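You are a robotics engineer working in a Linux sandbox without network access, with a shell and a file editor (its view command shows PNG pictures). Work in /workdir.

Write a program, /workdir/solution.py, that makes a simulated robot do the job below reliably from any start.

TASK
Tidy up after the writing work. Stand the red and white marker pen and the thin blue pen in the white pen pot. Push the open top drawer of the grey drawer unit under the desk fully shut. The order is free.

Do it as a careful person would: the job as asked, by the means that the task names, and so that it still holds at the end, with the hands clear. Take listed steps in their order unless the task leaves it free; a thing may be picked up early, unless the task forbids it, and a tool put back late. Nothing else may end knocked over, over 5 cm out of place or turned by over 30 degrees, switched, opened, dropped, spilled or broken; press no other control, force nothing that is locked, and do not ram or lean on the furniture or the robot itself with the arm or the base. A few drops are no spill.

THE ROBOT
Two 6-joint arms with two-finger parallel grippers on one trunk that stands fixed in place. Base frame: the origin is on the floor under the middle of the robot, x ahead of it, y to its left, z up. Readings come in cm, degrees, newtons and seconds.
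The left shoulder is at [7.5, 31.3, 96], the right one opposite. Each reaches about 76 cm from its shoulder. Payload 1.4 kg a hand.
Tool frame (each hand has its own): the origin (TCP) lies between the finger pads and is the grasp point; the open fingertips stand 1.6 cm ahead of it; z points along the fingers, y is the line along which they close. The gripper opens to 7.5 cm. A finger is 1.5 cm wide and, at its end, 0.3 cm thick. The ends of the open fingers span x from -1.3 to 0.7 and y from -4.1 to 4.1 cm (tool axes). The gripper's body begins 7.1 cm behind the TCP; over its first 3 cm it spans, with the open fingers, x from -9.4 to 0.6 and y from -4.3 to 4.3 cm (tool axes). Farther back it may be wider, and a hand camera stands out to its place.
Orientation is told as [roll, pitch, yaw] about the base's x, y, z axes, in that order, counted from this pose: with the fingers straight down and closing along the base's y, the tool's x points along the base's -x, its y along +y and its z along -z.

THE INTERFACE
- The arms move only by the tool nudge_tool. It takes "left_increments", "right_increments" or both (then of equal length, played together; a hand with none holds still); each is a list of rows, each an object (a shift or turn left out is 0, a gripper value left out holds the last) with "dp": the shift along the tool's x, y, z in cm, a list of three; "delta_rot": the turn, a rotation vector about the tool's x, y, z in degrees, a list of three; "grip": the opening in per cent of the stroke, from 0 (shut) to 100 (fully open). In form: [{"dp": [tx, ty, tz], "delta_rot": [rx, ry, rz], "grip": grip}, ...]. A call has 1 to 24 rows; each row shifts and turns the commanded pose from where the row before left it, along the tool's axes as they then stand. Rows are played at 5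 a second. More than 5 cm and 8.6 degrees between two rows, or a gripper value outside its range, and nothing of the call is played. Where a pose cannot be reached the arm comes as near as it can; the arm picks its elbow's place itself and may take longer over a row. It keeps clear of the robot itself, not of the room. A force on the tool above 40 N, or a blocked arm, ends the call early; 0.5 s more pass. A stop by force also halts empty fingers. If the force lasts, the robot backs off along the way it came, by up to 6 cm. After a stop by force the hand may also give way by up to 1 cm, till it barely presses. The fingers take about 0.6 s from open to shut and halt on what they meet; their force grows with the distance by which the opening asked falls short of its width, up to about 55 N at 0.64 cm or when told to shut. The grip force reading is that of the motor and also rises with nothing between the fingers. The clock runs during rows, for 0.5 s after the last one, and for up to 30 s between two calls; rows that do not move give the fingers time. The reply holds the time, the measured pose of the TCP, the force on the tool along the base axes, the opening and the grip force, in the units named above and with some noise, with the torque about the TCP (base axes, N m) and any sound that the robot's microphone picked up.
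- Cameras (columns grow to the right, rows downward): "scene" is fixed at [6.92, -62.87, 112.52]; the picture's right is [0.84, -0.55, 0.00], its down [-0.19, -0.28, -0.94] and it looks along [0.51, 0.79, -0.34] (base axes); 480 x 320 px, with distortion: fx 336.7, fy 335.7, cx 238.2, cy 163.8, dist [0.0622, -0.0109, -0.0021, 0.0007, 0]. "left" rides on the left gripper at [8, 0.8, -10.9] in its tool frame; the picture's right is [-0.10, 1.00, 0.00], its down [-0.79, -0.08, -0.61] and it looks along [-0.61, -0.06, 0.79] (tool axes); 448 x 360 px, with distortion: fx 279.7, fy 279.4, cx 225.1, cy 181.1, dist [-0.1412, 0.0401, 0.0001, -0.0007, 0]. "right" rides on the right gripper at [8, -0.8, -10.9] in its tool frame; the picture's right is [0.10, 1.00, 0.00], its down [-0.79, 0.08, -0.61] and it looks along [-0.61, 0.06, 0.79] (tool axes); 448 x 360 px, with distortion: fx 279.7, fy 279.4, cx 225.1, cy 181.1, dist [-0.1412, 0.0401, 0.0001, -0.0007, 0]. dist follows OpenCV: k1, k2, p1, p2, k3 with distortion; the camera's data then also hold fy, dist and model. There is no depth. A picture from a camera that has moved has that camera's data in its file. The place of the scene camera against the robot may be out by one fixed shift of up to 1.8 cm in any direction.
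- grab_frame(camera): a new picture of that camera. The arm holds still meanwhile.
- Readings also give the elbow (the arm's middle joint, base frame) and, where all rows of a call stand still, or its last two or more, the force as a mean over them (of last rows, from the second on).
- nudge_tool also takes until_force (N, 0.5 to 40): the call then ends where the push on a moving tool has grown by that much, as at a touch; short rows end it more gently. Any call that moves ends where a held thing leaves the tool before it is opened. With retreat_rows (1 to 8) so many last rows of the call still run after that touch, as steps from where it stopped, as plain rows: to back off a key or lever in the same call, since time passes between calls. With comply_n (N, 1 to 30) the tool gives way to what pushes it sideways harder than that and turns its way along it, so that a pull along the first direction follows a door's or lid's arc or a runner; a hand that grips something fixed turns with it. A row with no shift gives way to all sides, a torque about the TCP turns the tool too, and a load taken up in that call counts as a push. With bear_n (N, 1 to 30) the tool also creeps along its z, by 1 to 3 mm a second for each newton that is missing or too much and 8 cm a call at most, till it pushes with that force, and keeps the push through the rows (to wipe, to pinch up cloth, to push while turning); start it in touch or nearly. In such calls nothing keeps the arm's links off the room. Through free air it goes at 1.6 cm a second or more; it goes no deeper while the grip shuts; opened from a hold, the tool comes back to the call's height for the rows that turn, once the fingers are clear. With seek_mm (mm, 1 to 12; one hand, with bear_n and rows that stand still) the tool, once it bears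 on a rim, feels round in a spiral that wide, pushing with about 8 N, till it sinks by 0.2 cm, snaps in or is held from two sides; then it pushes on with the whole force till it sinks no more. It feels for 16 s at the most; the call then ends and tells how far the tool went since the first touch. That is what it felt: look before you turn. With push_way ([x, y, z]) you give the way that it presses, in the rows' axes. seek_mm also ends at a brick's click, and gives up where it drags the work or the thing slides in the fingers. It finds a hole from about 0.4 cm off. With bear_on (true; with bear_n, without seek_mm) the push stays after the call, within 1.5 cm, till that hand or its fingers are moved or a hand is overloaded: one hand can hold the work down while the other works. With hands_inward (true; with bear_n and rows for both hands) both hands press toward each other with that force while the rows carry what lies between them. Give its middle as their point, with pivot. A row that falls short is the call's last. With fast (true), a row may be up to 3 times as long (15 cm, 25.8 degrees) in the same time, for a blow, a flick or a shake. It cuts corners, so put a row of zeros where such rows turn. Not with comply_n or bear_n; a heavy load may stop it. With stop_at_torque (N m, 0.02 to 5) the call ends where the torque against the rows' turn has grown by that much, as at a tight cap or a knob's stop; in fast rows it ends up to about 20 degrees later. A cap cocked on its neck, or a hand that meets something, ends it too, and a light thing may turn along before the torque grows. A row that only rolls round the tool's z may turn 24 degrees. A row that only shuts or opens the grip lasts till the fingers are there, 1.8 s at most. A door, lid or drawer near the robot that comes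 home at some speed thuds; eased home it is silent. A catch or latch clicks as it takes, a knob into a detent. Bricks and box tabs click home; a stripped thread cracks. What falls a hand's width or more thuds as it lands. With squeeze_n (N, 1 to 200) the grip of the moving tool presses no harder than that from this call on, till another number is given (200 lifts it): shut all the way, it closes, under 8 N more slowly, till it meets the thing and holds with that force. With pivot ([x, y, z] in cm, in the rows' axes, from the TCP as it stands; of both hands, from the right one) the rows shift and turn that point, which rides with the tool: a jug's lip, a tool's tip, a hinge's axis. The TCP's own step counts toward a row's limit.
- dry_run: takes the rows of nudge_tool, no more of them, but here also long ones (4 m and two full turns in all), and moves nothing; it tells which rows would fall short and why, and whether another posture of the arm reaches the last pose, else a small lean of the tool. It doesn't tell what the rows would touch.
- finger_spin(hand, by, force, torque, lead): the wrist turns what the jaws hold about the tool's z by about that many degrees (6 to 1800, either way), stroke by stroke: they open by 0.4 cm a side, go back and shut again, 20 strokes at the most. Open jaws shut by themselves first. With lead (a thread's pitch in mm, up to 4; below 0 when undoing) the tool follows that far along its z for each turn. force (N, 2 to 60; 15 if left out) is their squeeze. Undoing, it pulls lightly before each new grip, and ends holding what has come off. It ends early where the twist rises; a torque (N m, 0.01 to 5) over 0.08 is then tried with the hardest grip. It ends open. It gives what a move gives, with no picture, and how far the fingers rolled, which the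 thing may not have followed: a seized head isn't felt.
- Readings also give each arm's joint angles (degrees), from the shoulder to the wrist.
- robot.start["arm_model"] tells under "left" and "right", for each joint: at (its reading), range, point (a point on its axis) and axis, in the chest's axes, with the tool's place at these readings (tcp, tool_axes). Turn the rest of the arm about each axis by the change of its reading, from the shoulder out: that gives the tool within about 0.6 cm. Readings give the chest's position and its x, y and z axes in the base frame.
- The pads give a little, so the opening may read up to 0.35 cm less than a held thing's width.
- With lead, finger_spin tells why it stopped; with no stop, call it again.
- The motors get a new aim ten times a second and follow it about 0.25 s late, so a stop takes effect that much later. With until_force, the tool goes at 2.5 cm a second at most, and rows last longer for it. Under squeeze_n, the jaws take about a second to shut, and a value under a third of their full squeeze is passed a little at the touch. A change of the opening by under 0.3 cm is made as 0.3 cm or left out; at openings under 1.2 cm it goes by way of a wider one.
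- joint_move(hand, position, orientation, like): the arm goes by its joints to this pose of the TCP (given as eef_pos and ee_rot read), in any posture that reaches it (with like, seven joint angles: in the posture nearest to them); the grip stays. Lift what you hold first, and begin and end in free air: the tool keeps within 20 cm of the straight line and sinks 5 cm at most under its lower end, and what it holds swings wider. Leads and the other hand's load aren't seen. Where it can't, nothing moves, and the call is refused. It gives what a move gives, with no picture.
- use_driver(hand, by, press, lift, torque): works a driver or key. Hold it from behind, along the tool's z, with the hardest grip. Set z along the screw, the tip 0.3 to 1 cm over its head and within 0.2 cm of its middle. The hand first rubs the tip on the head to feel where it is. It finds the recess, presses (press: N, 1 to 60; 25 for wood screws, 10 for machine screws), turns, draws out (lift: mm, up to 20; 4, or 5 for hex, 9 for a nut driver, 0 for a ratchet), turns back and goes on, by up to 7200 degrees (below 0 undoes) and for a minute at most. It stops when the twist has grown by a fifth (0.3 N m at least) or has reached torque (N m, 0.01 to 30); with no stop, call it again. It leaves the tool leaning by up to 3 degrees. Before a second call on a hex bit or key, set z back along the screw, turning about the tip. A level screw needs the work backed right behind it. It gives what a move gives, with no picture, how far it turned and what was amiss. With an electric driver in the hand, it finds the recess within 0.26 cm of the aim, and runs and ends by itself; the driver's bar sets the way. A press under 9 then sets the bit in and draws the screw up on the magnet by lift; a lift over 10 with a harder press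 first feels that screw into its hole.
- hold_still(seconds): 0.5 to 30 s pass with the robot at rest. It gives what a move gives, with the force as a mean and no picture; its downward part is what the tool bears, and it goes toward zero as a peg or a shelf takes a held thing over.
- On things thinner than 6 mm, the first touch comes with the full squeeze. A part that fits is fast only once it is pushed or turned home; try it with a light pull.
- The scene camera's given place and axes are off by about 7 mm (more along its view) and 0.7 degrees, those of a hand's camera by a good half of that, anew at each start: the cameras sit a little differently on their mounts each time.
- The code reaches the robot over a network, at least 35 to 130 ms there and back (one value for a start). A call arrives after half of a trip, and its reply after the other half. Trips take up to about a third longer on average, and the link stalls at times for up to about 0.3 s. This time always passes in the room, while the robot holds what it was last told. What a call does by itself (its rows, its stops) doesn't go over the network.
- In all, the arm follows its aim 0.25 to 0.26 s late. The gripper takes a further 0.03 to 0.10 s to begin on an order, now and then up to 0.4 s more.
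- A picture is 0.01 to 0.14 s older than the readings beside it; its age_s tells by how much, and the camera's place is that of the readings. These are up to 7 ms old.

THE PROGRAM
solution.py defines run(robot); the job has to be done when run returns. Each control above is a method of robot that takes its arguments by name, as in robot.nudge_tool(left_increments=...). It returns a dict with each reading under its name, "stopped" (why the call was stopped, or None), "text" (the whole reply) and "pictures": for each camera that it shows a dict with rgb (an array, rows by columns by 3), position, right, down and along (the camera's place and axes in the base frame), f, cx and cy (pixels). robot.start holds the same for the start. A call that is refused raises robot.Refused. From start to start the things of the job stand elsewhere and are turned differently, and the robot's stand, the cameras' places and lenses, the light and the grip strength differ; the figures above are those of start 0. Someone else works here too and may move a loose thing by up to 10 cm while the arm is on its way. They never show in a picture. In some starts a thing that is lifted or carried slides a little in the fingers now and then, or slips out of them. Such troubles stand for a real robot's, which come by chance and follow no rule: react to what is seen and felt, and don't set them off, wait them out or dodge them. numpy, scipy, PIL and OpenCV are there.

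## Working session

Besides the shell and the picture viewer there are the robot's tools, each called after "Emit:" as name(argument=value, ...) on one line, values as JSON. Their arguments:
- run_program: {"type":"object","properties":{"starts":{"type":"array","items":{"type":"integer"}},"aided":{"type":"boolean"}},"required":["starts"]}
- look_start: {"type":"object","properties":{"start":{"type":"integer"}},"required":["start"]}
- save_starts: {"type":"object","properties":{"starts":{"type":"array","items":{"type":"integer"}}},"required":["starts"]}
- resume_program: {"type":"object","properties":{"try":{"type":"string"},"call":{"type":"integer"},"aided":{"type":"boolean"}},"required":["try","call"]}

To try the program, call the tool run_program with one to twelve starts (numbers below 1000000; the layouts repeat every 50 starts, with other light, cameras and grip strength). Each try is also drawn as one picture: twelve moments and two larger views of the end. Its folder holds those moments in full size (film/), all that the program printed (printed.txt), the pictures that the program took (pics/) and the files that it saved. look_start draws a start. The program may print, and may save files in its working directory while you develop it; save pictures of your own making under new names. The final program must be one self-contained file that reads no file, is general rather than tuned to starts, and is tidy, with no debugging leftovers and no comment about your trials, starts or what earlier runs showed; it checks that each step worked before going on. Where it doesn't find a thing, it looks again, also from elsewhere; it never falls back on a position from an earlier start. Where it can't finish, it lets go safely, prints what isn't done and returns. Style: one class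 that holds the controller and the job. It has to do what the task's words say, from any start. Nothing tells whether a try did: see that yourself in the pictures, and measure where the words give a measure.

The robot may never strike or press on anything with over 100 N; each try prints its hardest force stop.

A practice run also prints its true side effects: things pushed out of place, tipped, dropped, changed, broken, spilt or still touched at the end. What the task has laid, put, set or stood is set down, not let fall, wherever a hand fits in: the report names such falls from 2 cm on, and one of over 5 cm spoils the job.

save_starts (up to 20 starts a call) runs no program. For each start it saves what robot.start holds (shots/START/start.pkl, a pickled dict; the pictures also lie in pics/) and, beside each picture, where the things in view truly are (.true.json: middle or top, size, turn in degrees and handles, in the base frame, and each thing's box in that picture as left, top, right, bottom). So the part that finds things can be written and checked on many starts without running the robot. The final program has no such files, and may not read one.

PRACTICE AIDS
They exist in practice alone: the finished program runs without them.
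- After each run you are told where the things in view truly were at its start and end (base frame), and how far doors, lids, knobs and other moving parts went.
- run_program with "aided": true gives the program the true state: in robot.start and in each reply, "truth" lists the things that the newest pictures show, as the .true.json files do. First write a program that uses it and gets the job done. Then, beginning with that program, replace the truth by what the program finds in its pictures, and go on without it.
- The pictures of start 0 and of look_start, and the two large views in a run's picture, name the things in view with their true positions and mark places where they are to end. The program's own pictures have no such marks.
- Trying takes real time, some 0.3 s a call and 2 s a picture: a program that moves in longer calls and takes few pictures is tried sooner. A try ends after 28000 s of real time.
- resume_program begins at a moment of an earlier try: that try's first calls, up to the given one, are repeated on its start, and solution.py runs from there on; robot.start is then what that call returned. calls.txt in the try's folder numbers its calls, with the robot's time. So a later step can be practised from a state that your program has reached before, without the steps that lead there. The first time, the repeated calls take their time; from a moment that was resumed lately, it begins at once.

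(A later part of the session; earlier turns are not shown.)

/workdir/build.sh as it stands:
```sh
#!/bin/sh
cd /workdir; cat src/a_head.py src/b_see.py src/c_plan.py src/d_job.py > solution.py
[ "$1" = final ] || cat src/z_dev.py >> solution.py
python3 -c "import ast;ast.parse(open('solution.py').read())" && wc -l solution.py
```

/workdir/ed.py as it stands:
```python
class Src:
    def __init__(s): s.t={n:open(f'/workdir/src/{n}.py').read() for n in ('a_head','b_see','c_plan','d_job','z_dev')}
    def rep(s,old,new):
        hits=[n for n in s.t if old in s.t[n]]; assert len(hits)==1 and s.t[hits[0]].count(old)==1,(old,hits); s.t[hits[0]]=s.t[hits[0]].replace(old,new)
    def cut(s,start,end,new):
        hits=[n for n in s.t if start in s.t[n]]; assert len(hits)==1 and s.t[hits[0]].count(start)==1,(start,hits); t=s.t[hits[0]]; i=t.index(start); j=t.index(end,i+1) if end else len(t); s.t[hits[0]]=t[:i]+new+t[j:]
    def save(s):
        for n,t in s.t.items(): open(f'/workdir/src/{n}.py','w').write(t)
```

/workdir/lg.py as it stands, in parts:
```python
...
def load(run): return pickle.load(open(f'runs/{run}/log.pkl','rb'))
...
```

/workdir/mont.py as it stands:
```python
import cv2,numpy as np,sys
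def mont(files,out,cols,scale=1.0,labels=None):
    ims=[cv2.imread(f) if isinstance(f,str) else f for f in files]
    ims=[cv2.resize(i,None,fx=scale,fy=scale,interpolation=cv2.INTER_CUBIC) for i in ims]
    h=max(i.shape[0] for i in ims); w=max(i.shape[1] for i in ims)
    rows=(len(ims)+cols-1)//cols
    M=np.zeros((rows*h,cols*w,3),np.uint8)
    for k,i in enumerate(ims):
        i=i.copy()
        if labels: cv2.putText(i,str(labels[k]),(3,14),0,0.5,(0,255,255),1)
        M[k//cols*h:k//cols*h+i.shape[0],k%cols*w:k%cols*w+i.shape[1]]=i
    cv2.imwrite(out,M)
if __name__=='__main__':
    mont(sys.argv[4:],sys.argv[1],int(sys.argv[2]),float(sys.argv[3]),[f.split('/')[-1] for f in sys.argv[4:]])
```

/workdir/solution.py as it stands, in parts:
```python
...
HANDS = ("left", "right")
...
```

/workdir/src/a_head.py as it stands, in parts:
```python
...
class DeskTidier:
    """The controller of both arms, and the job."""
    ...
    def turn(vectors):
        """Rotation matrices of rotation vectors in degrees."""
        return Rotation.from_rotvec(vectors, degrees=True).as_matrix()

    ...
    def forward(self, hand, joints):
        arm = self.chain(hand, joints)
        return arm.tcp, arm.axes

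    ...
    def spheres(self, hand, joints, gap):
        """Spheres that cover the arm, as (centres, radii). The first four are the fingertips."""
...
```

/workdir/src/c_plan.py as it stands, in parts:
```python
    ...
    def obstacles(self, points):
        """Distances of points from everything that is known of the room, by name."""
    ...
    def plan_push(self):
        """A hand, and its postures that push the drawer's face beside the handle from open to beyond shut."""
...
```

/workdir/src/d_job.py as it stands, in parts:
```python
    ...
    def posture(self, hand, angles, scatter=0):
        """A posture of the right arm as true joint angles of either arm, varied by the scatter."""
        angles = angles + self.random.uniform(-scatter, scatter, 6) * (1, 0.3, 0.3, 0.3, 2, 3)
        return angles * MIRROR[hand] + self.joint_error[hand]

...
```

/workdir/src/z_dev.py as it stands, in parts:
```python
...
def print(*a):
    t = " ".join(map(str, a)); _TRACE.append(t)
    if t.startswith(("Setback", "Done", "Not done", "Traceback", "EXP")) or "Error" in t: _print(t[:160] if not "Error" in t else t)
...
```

Emit:
run_program(starts=[43,93,143], aided=true)

```text
start 43: the program ran to its end; ended at 328 s after 154 calls; force stops 0; side effects: none; picture: runs/026_start43/film.png
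truly, at the start (base frame, cm): marker pen middle [68.4, 1.8, 76.9], turned -154.0 degrees; pen pot middle [67.2, -12.7, 80.9], turned 119.0 degrees; pen middle [57.3, -22.5, 76.5], turned -61.0 degrees; top drawer unit drawer middle [56.8, -15.7, 50.3], slid to 28.0 (shut 0.0, open 45.5); water bottle middle [62.9, -51.6, 86.6], turned -135.0 degrees; lid middle [62.9, -51.6, 97.0], turned -135.0 degrees; mug middle [79.9, -30.4, 80.7], turned -115.0 degrees; headphones middle [57.3, -70.0, 79.7], turned -135.0 degrees
truly, at the end (base frame, cm): marker pen middle [66.3, -13.9, 82.8], turned -164.0 degrees; pen pot middle [67.2, -12.7, 80.9], turned 119.0 degrees; pen middle [67.7, -12.7, 82.3], turned 152.0 degrees; lid middle [62.9, -51.6, 97.0], turned -135.0 degrees; water bottle middle [62.9, -51.6, 86.6], turned -135.0 degrees
truly, parts that move: top drawer unit drawer slides from 0 (shut) to 455 (open) mm: 280 at the start, -0 to 280 on the way, -0 at the end; middle drawer unit drawer slides from 0 (shut) to 455 (open) mm: 0 at the start, 0 to 0 on the way, 0 at the end; cd case lid turns from 0 (shut) to 175 (open) degrees: -0 at the start, -0 to -0 on the way, -0 at the end
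Setback: the blue pen has left the fingers.
Done: both pens stand in the pot, the drawer is shut.

start 93: the program ran to its end; ended at 278 s after 130 calls; force stops 0; side effects: none; picture: runs/026_start93/film.png
truly, at the start (base frame, cm): marker pen middle [68.4, 1.8, 76.9], turned -154.0 degrees; pen pot middle [67.2, -12.7, 80.9], turned 119.0 degrees; pen middle [57.3, -22.5, 76.5], turned -61.0 degrees; top drawer unit drawer middle [56.8, -15.7, 50.3], slid to 28.0 (shut 0.0, open 45.5); water bottle middle [62.9, -51.6, 86.6], turned -135.0 degrees; mug middle [79.9, -30.4, 80.7], turned -115.0 degrees
truly, at the end (base frame, cm): marker pen middle [67.6, -13.8, 82.6], turned -107.0 degrees; pen pot middle [67.3, -12.6, 80.9], turned 119.0 degrees; pen middle [64.9, -12.7, 83.3], turned 5.0 degrees; lid middle [62.9, -51.6, 97.0], turned -135.0 degrees; water bottle middle [62.9, -51.6, 86.6], turned -135.0 degrees
truly, parts that move: top drawer unit drawer slides from 0 (shut) to 455 (open) mm: 280 at the start, -0 to 280 on the way, -0 at the end; cd case lid turns from 0 (shut) to 175 (open) degrees: -0 at the start, -0 to -0 on the way, -0 at the end
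Done: both pens stand in the pot, the drawer is shut.

start 143: the program ran to its end; ended at 303 s after 151 calls; force stops 0; side effects: none; picture: runs/026_start143/film.png
truly, at the start (base frame, cm): marker pen middle [68.4, 1.8, 76.9], turned -154.0 degrees; pen pot middle [67.2, -12.7, 80.9], turned 119.0 degrees; pen middle [57.3, -22.5, 76.5], turned -61.0 degrees; top drawer unit drawer middle [56.8, -15.7, 50.3], slid to 28.0 (shut 0.0, open 45.5); water bottle middle [62.9, -51.6, 86.6], turned -135.0 degrees; lid middle [62.9, -51.6, 97.0], turned -135.0 degrees; mug middle [79.9, -30.4, 80.7], turned -115.0 degrees; headphones middle [57.3, -70.0, 79.7], turned -135.0 degrees; bench video light middle [1.0, -49.9, 99.7], turned -81.0 degrees
truly, at the end (base frame, cm): marker pen middle [66.3, -12.8, 82.5], turned -123.0 degrees; pen pot middle [67.3, -12.7, 80.9], turned 119.0 degrees; pen middle [67.8, -13.7, 82.4], turned 51.0 degrees; lid middle [62.9, -51.6, 97.0], turned -135.0 degrees; water bottle middle [62.9, -51.6, 86.6], turned -135.0 degrees
truly, parts that move: top drawer unit drawer slides from 0 (shut) to 455 (open) mm: 280 at the start, -0 to 280 on the way, -0 at the end; cd case lid turns from 0 (shut) to 175 (open) degrees: -0 at the start, -0 to -0 on the way, -0 at the end
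Setback: the blue pen is no longer between the fingers.
Done: both pens stand in the pot, the drawer is shut.
```

```bash
cd /workdir && for s in 43 93 143; do echo == $s; grep -v "look #" runs/026_start$s/trace.txt | sed -n '1,/pick_up/p' | cut -c1-260; grep "plan_grip\|insertion cost\|>> " runs/026_start$s/trace.txt | cut -c1-140; done; python3 lg.py 026_start43 0 6 12 13 14 15
```

```text
== 43
   calibrate: 1422 [-2.3  0.6 -1.5 -2.4  0.6 -2.8] [-2.4  0.7 -0.4  2.9 -0.6 -2.1]
   find_drawer: {place=[31.3 28.8 56.7] fit=0.81 support=0.56 seen=1.00}
   find_lying: marker 12 {place=[ 47.6  49.6  75.9 249.9] fit=1.07 support=0.78 seen=1.00}
   find_lying: blue pen 12 {place=[ 57.   24.7  75.9 342.4] fit=0.86 support=0.72 seen=1.00}
   survey: pot [56.6 38.7 75.9] TRUE [67.2, -12.7, 80.9] 119.0 edge 44.19999999999993 drawer [31.3 28.8 56.7] marker [ 47.6  49.6  75.9 249.9] TRUE [68.4, 1.8, 76.9] -154.0 blue pen [ 57.   24.7  75.9 342.4] TRUE [57.3, -22.5, 76.5] -61.0
[42] >> shut_drawer ()
   settle: trim [-0.   0.6 -0.2 -0.1 -0.4 -0.4] tcp [26.7 15.1 54.7] off [-0.1  0.  -0. ] F [-0.2, 0.2, 2.7] gap 0.0 gf 36.3
   send right 77 rows {'until_force': 17} -> None tcp [53.7 14.4 53.1] off [-0.7 -0.4 -0.5] F [-4.0, 2.6, 4.4] gap 0.0 gf 36.2 joints [ 23.9 111.9  79.4 -72.3 -58.  -65.8]
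   send right 25 rows {'until_force': 12} -> stopped in row 18 (right hand): the force on the tool changed by as mu tcp [57.1 14.4 53.3] off [0. 0. 0.] F [-0.4, 0.8, -0.5] gap 0.0 gf 36.2 joints [ 18.9 113.   75.3 -72.9 -54.3 -69.9]
   send right 14 rows {'until_force': 12} -> stopped in row 4 (right hand): the force on the tool changed by as muc tcp [57.  14.3 53.3] off [0. 0. 0.] F [-1.5, 0.5, 2.8] gap 0.0 gf 36.3 joints [ 18.9 113.2  75.3 -73.4 -54.2 -69.8]
   send right 13 rows {'until_force': 18} -> stopped in row 9 (right hand): the force on the tool changed by as muc tcp [57.1 14.2 53.3] off [0. 0. 0.] F [-0.1, 0.9, -1.0] gap 0.0 gf 36.1 joints [ 19.  113.8  74.4 -73.5 -54.9 -71.1]
   anchor: right set() tcp [35.4 14.5 54.3] off [ 0.1 -0.1 -0. ] F [0.0, -0.5, 0.3] gap 0.0 gf 36.4
   find_drawer: None
[105] >> pick_up (marker)
[42] >> shut_drawer ()
[105] >> pick_up (marker)
   plan_grip: (right,[ 1. -1. 40.  0.  0.],1.05)
[131] >> stand_in_pot ()
   insertion cost 4.4 short 0.0 up [ -0.  -13.8  55.3] joints [  26.6   54.6   44.3   50.7  -43.7 -112.2]
[165] >> let_go ()
[176] >> inspect_pot ()
[184] >> pick_up (blue pen)
   plan_grip: (right,[-1.  1. 10.  0.  0.],0.00)
[212] >> search ()
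[251] >> pick_up (blue pen)
   plan_grip: (right,[-1.  1. 30.  4.  0.],1.13)
[275] >> stand_in_pot ()
   insertion cost 1.1 short 0.0 up [ 6.   3.5 56.6] joints [10.3 47.5 47.5 31.3 12.9 -3.8]
[301] >> let_go ()
[310] >> inspect_pot ()
== 93
   calibrate: 1350 [-2.2  0.6 -1.7 -2.2  0.6 -2.8] [-2.3  0.5 -0.6  3.4 -0.5 -2.3]
   find_drawer: {place=[31.3 28.6 56.9] fit=0.76 support=0.57 seen=1.00}
   find_lying: marker 12 {place=[ 47.4  49.6  76.  250.2] fit=1.06 support=0.75 seen=1.00}
   find_lying: blue pen 12 {place=[ 56.9  24.6  76.  343.4] fit=0.86 support=0.69 seen=1.00}
   survey: pot [56.4 38.5 76. ] TRUE [67.2, -12.7, 80.9] 119.0 edge 44.19999999999993 drawer [31.3 28.6 56.9] marker [ 47.4  49.6  76.  250.2] TRUE [68.4, 1.8, 76.9] -154.0 blue pen [ 56.9  24.6  76.  343.4] TRUE [57.3, -22.5, 76.5] -61.0
[43] >> shut_drawer ()
   settle: trim [ 0.1  0.7  0.  -0.2 -0.4  0.4] tcp [26.8 15.6 54.9] off [-0.  0. -0.] F [1.3, 0.4, 2.5] gap 0.0 gf 41.1
   send right 65 rows {'until_force': 17} -> None tcp [53.6 15.2 53.2] off [-0.9 -0.3 -0.7] F [-4.2, 2.6, 4.2] gap 0.0 gf 40.5 joints [ 24.6 110.9  78.6 -67.4 -58.2 -66.9]
   send right 24 rows {'until_force': 12} -> stopped in row 20 (right hand): the force on the tool changed by as mu tcp [57.1 14.9 53.3] off [0. 0. 0.] F [0.7, 0.3, -3.9] gap 0.0 gf 40.5 joints [ 19.3 112.6  73.9 -68.8 -55.  -71.8]
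   send right 13 rows {'until_force': 12} -> stopped in row 6 (right hand): the force on the tool changed by as muc tcp [57.2 14.7 53.3] off [0. 0. 0.] F [0.4, 0.3, -1.7] gap 0.0 gf 40.0 joints [ 19.2 112.6  73.9 -68.5 -55.2 -71.8]
   send right 13 rows {'until_force': 18} -> stopped in row 8 (right hand): the force on the tool changed by as muc tcp [57.2 14.7 53.2] off [0. 0. 0.] F [0.7, 1.2, -1.8] gap 0.0 gf 40.9 joints [ 19.1 112.9  73.9 -69.1 -54.9 -72.2]
   anchor: right set() tcp [35.3 14.9 54.4] off [ 0.  -0.2 -0.1] F [-0.2, -0.8, -0.7] gap 0.0 gf 40.6
   find_drawer: None
[105] >> pick_up (marker)
[43] >> shut_drawer ()
[105] >> pick_up (marker)
   plan_grip: (right,[ 1. -1. 40.  0.  0.],1.03)
[132] >> stand_in_pot ()
   insertion cost 4.4 short 0.0 up [ -0.  -13.8  55.3] joints [  26.7   55.5   42.3   52.   -43.8 -112.2]
[166] >> let_go ()
[176] >> inspect_pot ()
[185] >> pick_up (blue pen)
   plan_grip: (right,[-1.  1. 20.  0.  0.],0.04)
[214] >> stand_in_pot ()
   insertion cost 0.4 short 0.0 up [ 0. -0. 57.] joints [ 25.6  42.7  65.1  13.1 -48.3  24.1]
[252] >> let_go ()
[260] >> inspect_pot ()
== 143
   calibrate: 1312 [-2.1  0.5 -1.4 -2.5  0.5 -3. ] [-2.3  0.7 -1.1  3.7 -0.6 -2.8]
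   find_drawer: {place=[31.5 28.5 57.1] fit=0.81 support=0.53 seen=1.00}
   find_lying: marker 12 {place=[ 47.5  49.5  76.3 249.7] fit=1.07 support=0.76 seen=1.00}
   find_lying: blue pen 12 {place=[ 57.   24.7  76.3 343.6] fit=0.89 support=0.70 seen=1.00}
   survey: pot [56.9 38.4 76.3] TRUE [67.2, -12.7, 80.9] 119.0 edge 44.19999999999993 drawer [31.5 28.5 57.1] marker [ 47.5  49.5  76.3 249.7] TRUE [68.4, 1.8, 76.9] -154.0 blue pen [ 57.   24.7  76.3 343.6] TRUE [57.3, -22.5, 76.5] -61.0
[43] >> shut_drawer ()
   settle: trim [ 0.2  0.6 -0.2 -0.5 -0.5 -0.1] tcp [27.5 16.  55.1] off [0.  0.  0.1] F [0.5, -1.8, 3.1] gap 0.0 gf 39.3
   send right 76 rows {'until_force': 17} -> None tcp [53.8 15.5 53.5] off [-1.  -0.3 -0.6] F [-5.1, 3.5, 6.9] gap 0.0 gf 39.2 joints [ 24.9 110.1  77.1 -61.9 -59.3 -69.8]
   send right 24 rows {'until_force': 12} -> stopped in row 17 (right hand): the force on the tool changed by as mu tcp [57.2 15.3 53.7] off [0. 0. 0.] F [1.1, 2.0, -2.9] gap 0.0 gf 39.8 joints [ 19.9 111.4  73.1 -63.5 -56.  -74.6]
   send right 13 rows {'until_force': 12} -> stopped in row 3 (right hand): the force on the tool changed by as muc tcp [57.2 15.5 53.7] off [0. 0. 0.] F [-0.4, 1.4, 0.1] gap 0.0 gf 38.7 joints [ 19.9 111.6  72.5 -63.6 -56.2 -74.6]
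   send right 12 rows {'until_force': 18} -> stopped in row 8 (right hand): the force on the tool changed by as muc tcp [57.3 15.3 53.7] off [0. 0. 0.] F [1.1, 0.2, -2.2] gap 0.0 gf 38.4 joints [ 19.8 112.   72.4 -64.5 -56.1 -75.4]
   anchor: right set() tcp [35.6 15.7 54.4] off [ 0.  -0.1 -0.1] F [0.4, -0.6, 1.0] gap 0.0 gf 39.3
   find_drawer: None
[105] >> pick_up (marker)
[43] >> shut_drawer ()
[105] >> pick_up (marker)
   plan_grip: (right,[ 1. -1. 40.  0.  0.],1.05)
[131] >> stand_in_pot ()
   insertion cost 4.4 short 0.0 up [ -0.  -13.8  55.3] joints [  26.5   56.    40.8   52.6  -43.5 -112.7]
[170] >> let_go ()
[180] >> inspect_pot ()
[188] >> pick_up (blue pen)
   plan_grip: (right,[-1.  1. 20.  0.  0.],0.04)
[211] >> pick_up (blue pen)
   plan_grip: (right,[-1.  1. 20.  0.  0.],0.04)
[214] >> pick_up (blue pen)
   plan_grip: (right,[-1.  1. 30. 12. 10.],4.36)
[238] >> stand_in_pot ()
   insertion cost 0.5 short 0.0 up [-0. -0. 57.] joints [  8.   43.2  57.3  22.   21.6 -13.2]
[276] >> let_go ()
[284] >> inspect_pot ()
```

View /workdir/runs/026_start43/film.png

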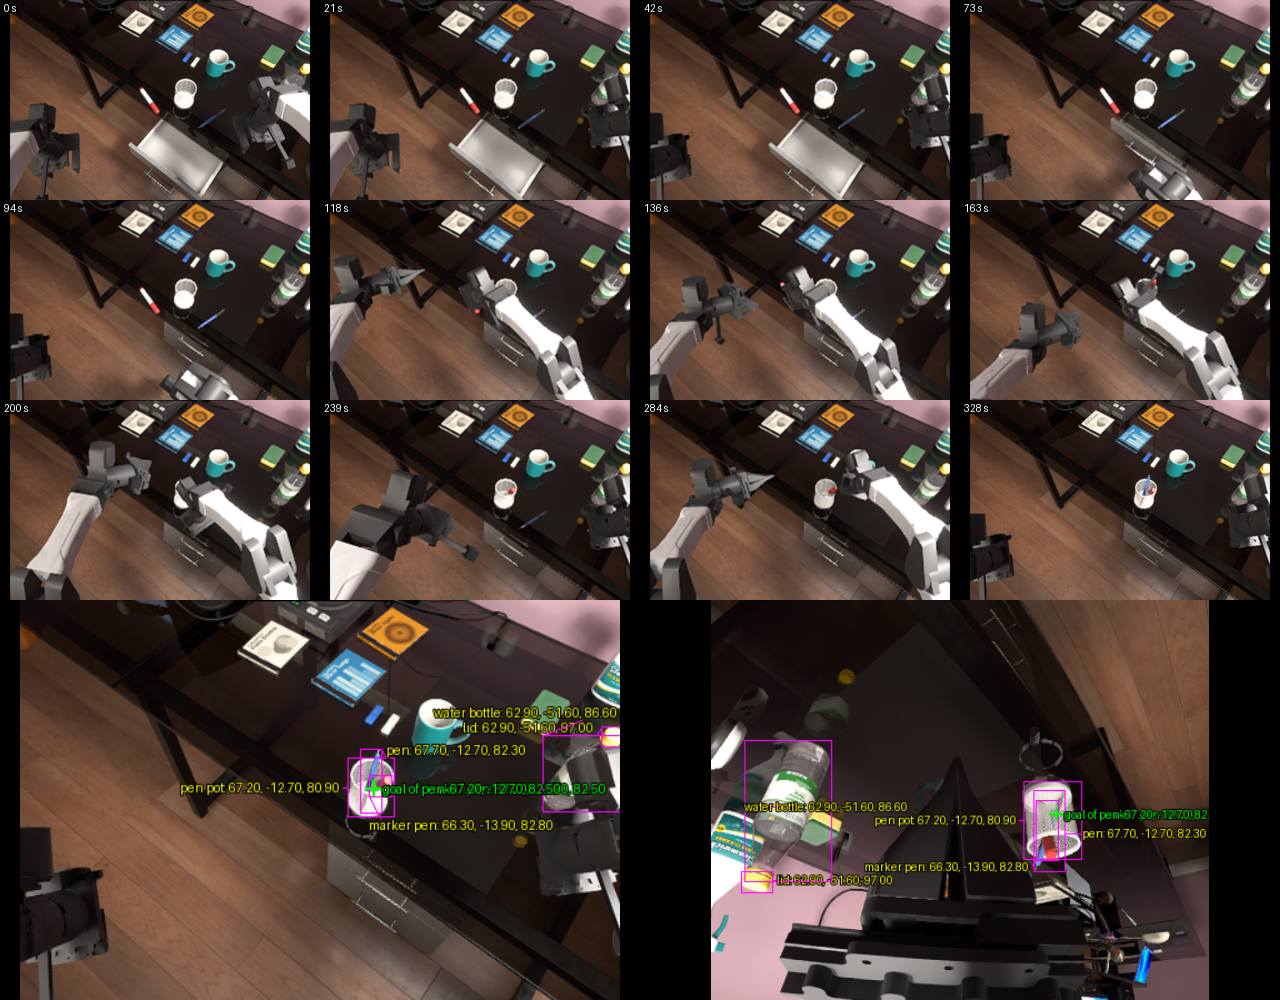

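```bash
cd /workdir && cat > /tmp/t12.py <<'E'
import sys,time; sys.path.insert(0,'/workdir')
from lg import *
L=load('026_start43')
for facing in map(float,sys.argv[1:]):
  for edge,dy in ((44.4,-2.5),(39.5,-2.5),(50,-2.5),(44.4,-12),(44.4,8)):
    hand,pic,reading,state,truth=L[11]
    T=M.DeskTidier.__new__(M.DeskTidier); T.__dict__.update(copy.deepcopy(L[12][3])); T.reading=dict(L[12][2])
    spin=T.turn((facing-T.facing)*M.UP); T.base_axes=spin@T.base_axes; T.facing=facing
    for h in M.HANDS: T.base[h]=spin@T.base[h]; T.joint_error[h]=np.zeros(6)
    T.edge=edge; T.midline=edge*T.base_axes[1,0]; y=T.midline+dy
    T.drawer=np.array([edge-13.2,y,56.8]); T.drawer_home=T.drawer[0]+28; T.pot=np.array([edge+12,y+5,76.]); T.lying={}
    T.joints=lambda h:T.posture(h,np.array(M.REST,float))
    best=[]; rp=T.rate_pushes
    def rp2(h,p):
        c,j=rp(h,p); best.append(c.min()); return c,j
    T.rate_pushes=rp2
    t=time.time(); plan=T.plan_push()
    print(facing,edge,dy,plan and plan[0],f"cost {min(best):.1f}",plan and f"reach {T.forward(plan[0],plan[1][-1])[0][0]-T.drawer_home:.1f} room {T.obstacles(T.spheres(plan[0],plan[1],0)[0])['desk'].min():.1f}",f"{time.time()-t:.0f}s",flush=True)
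E
(python3 /tmp/t12.py 45 30 15 > /tmp/a.txt 2>&1 & python3 /tmp/t12.py -45 -30 0 > /tmp/b.txt 2>&1; wait); cat /tmp/a.txt /tmp/b.txt
```

```text
45.0 44.4 -2.5 right cost 10.7 reach 0.8 room 5.0 2s
45.0 39.5 -2.5 right cost 18.8 reach 0.3 room 3.9 1s
45.0 50 -2.5 right cost 6.1 reach 2.2 room 4.9 1s
45.0 44.4 -12 None cost inf None 1s
45.0 44.4 8 right cost 10.8 reach 1.1 room 5.0 1s
30.0 44.4 -2.5 right cost 7.6 reach 1.7 room 5.6 1s
30.0 39.5 -2.5 right cost 15.3 reach 0.8 room 4.6 1s
30.0 50 -2.5 right cost 5.3 reach 2.4 room 5.5 1s
30.0 44.4 -12 right cost 13.0 reach 0.6 room 5.5 1s
30.0 44.4 8 right cost 10.2 reach 1.4 room 4.8 1s
15.0 44.4 -2.5 right cost 7.6 reach 2.6 room 5.5 2s
15.0 39.5 -2.5 right cost 11.4 reach 0.9 room 5.5 3s
15.0 50 -2.5 right cost 6.5 reach 2.8 room 4.9 2s
15.0 44.4 -12 right cost 10.3 reach 1.3 room 5.6 3s
15.0 44.4 8 right cost 10.9 reach 2.7 room 4.7 1s
-45.0 44.4 -2.5 left cost 15.1 reach 0.4 room 4.1 1s
-45.0 39.5 -2.5 None cost inf None 1s
-45.0 50 -2.5 left cost 9.9 reach 1.4 room 4.7 1s
-45.0 44.4 -12 left cost 15.0 reach 0.6 room 3.5 1s
-45.0 44.4 8 left cost 26.1 reach -0.9 room 4.4 1s
-30.0 44.4 -2.5 left cost 13.4 reach 1.6 room 4.2 1s
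-30.0 39.5 -2.5 left cost 25.0 reach -0.3 room 4.8 1s
-30.0 50 -2.5 left cost 9.0 reach 1.4 room 5.4 1s
-30.0 44.4 -12 left cost 12.0 reach 1.3 room 4.6 1s
-30.0 44.4 8 left cost 25.0 reach 0.8 room 4.2 1s
0.0 44.4 -2.5 right cost 6.7 reach 2.2 room 5.5 2s
0.0 39.5 -2.5 right cost 9.4 reach 2.6 room 5.2 3s
0.0 50 -2.5 right cost 12.3 reach 1.5 room 4.0 2s
0.0 44.4 -12 right cost 4.9 reach 2.0 room 6.0 2s
0.0 44.4 8 right cost 10.1 reach 1.9 room 5.0 4s
```

```bash
cd /workdir && cp src/c_plan.py /tmp/c_plan.bak && python3 - <<'E'
from ed import Src
S=Src()
S.rep('''            pushes = self.random.uniform(low, high, (4000, len(low)))
''','''            low[[0, 3]] += self.facing / 2
            high[[0, 3]] += self.facing / 2
            pushes = self.random.uniform(low, high, (4000, len(low)))
''')
S.save()
E
(python3 /tmp/t12.py 45 30 > /tmp/a.txt 2>&1 & python3 /tmp/t12.py -45 -30 > /tmp/b.txt 2>&1; wait); cat /tmp/a.txt /tmp/b.txt
cat > /tmp/t13.py <<'E'
import sys,time; sys.path.insert(0,'/workdir')
from lg import *
L=load('026_start43')
T=M.DeskTidier.__new__(M.DeskTidier); T.__dict__.update(copy.deepcopy(L[12][3])); T.reading=dict(L[12][2])
T.drawer=np.array([31.3,28.8,56.7]); T.drawer_home=59.3
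T.joints=lambda h:T.posture(h,np.array(M.REST,float))
for seed in range(4):
    T.random=np.random.default_rng(seed)
    best=[]; rp=M.DeskTidier.rate_pushes
    def rp2(h,p):
        c,j=rp(T,h,p); best.append((c.min(),p[c.argmin()])); return c,j
    T.rate_pushes=rp2
    h,j=T.plan_push(); c,p=min(best,key=lambda b:b[0]); print(h,round(c,1),p,j[0],j[-1])
E
python3 /tmp/t13.py; grep -n "range" -A0 /dev/null; python3 -c "
import pickle;s=pickle.load(open('/workdir/shots/43/start.pkl','rb'));print(s['arm_model']['right']['range'])"
```

```text
45.0 44.4 -2.5 right cost 11.1 reach 1.5 room 4.4 2s
45.0 39.5 -2.5 right cost 19.0 reach 0.1 room 4.2 1s
45.0 50 -2.5 right cost 6.4 reach 1.7 room 5.0 2s
45.0 44.4 -12 right cost 16.7 reach 0.5 room 4.3 1s
45.0 44.4 8 right cost 10.8 reach 0.7 room 5.0 2s
30.0 44.4 -2.5 right cost 7.9 reach 1.8 room 5.0 2s
30.0 39.5 -2.5 right cost 16.0 reach 0.5 room 4.9 1s
30.0 50 -2.5 right cost 5.7 reach 2.5 room 5.3 2s
30.0 44.4 -12 right cost 13.6 reach 1.3 room 4.8 1s
30.0 44.4 8 right cost 8.6 reach 1.6 room 5.0 1s
-45.0 44.4 -2.5 left cost 15.0 reach 0.6 room 4.8 2s
-45.0 39.5 -2.5 left cost 24.9 reach -0.9 room 4.8 1s
-45.0 50 -2.5 left cost 10.5 reach 1.6 room 4.4 1s
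-45.0 44.4 -12 left cost 14.3 reach 0.3 room 4.6 1s
-45.0 44.4 8 left cost 27.0 reach -0.7 room 4.6 1s
-30.0 44.4 -2.5 left cost 11.5 reach 1.3 room 5.1 2s
-30.0 39.5 -2.5 left cost 22.4 reach 0.5 room 4.8 1s
-30.0 50 -2.5 left cost 9.2 reach 2.5 room 4.4 1s
-30.0 44.4 -12 left cost 13.3 reach 1.7 room 3.8 1s
-30.0 44.4 8 left cost 24.5 reach 0.3 room 4.9 1s
right 13.1 [ -11.15   33.15  -97.56   10.91   72.17 -100.     29.95  -13.56    4.38    3.53    2.3 ] [ 54.58  88.25  77.93  27.98 -30.29  19.02] [ 14.39 113.49  71.7  -68.38 -47.25 -79.64]
right 12.6 [-13.02  34.35 -86.31   6.97  74.06 -93.    28.09 -12.53   3.51   3.08   2.59] [ 52.73  87.26  75.88  31.66 -31.35  30.62] [ 15.55 112.57  67.82 -63.58 -52.49 -71.15]
right 13.6 [  33.49   22.1   -56.05    9.9    73.32 -100.     28.84  -14.45    3.91    3.24    2.29] [ 50.03  74.67 113.94 -18.87 -19.69   5.7 ] [ 14.07 113.34  73.35 -71.14 -48.26 -80.37]
right 12.3 [  -6.93   22.95  -96.19    6.12   74.4  -100.     28.24  -14.26    3.52    4.58    2.23] [ 52.96  79.92  92.49  14.61 -21.9   12.05] [ 15.12 113.39  70.42 -67.27 -52.98 -78.27]
[[-148.0, 173.0], [-88.0, 118.0], [0.0, 0.0], [2.0, 175.0], [-88.0, 88.0], [2.0, 178.0], [-118.0, 118.0]]
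```

```bash
cd /workdir && python3 - <<'E'
from ed import Src
S=Src()
S.rep('''        plans = []
        for hand, side in itertools.product(HANDS, (-1, 1)):
''','''        plans, yaws = [], [0, 3]
        for hand, side in itertools.product(HANDS, (-1, 1)):
''')
S.rep('''            low[[0, 3]] += self.facing / 2
            high[[0, 3]] += self.facing / 2
''','''            low[yaws] += self.facing / 2
            high[yaws] += self.facing / 2
''')
S.save()
E
./build.sh final; awk 'length>120{print FILENAME":"FNR": "length}' solution.py; cp solution.py final_v2.py
```

```text
1541 solution.py
```

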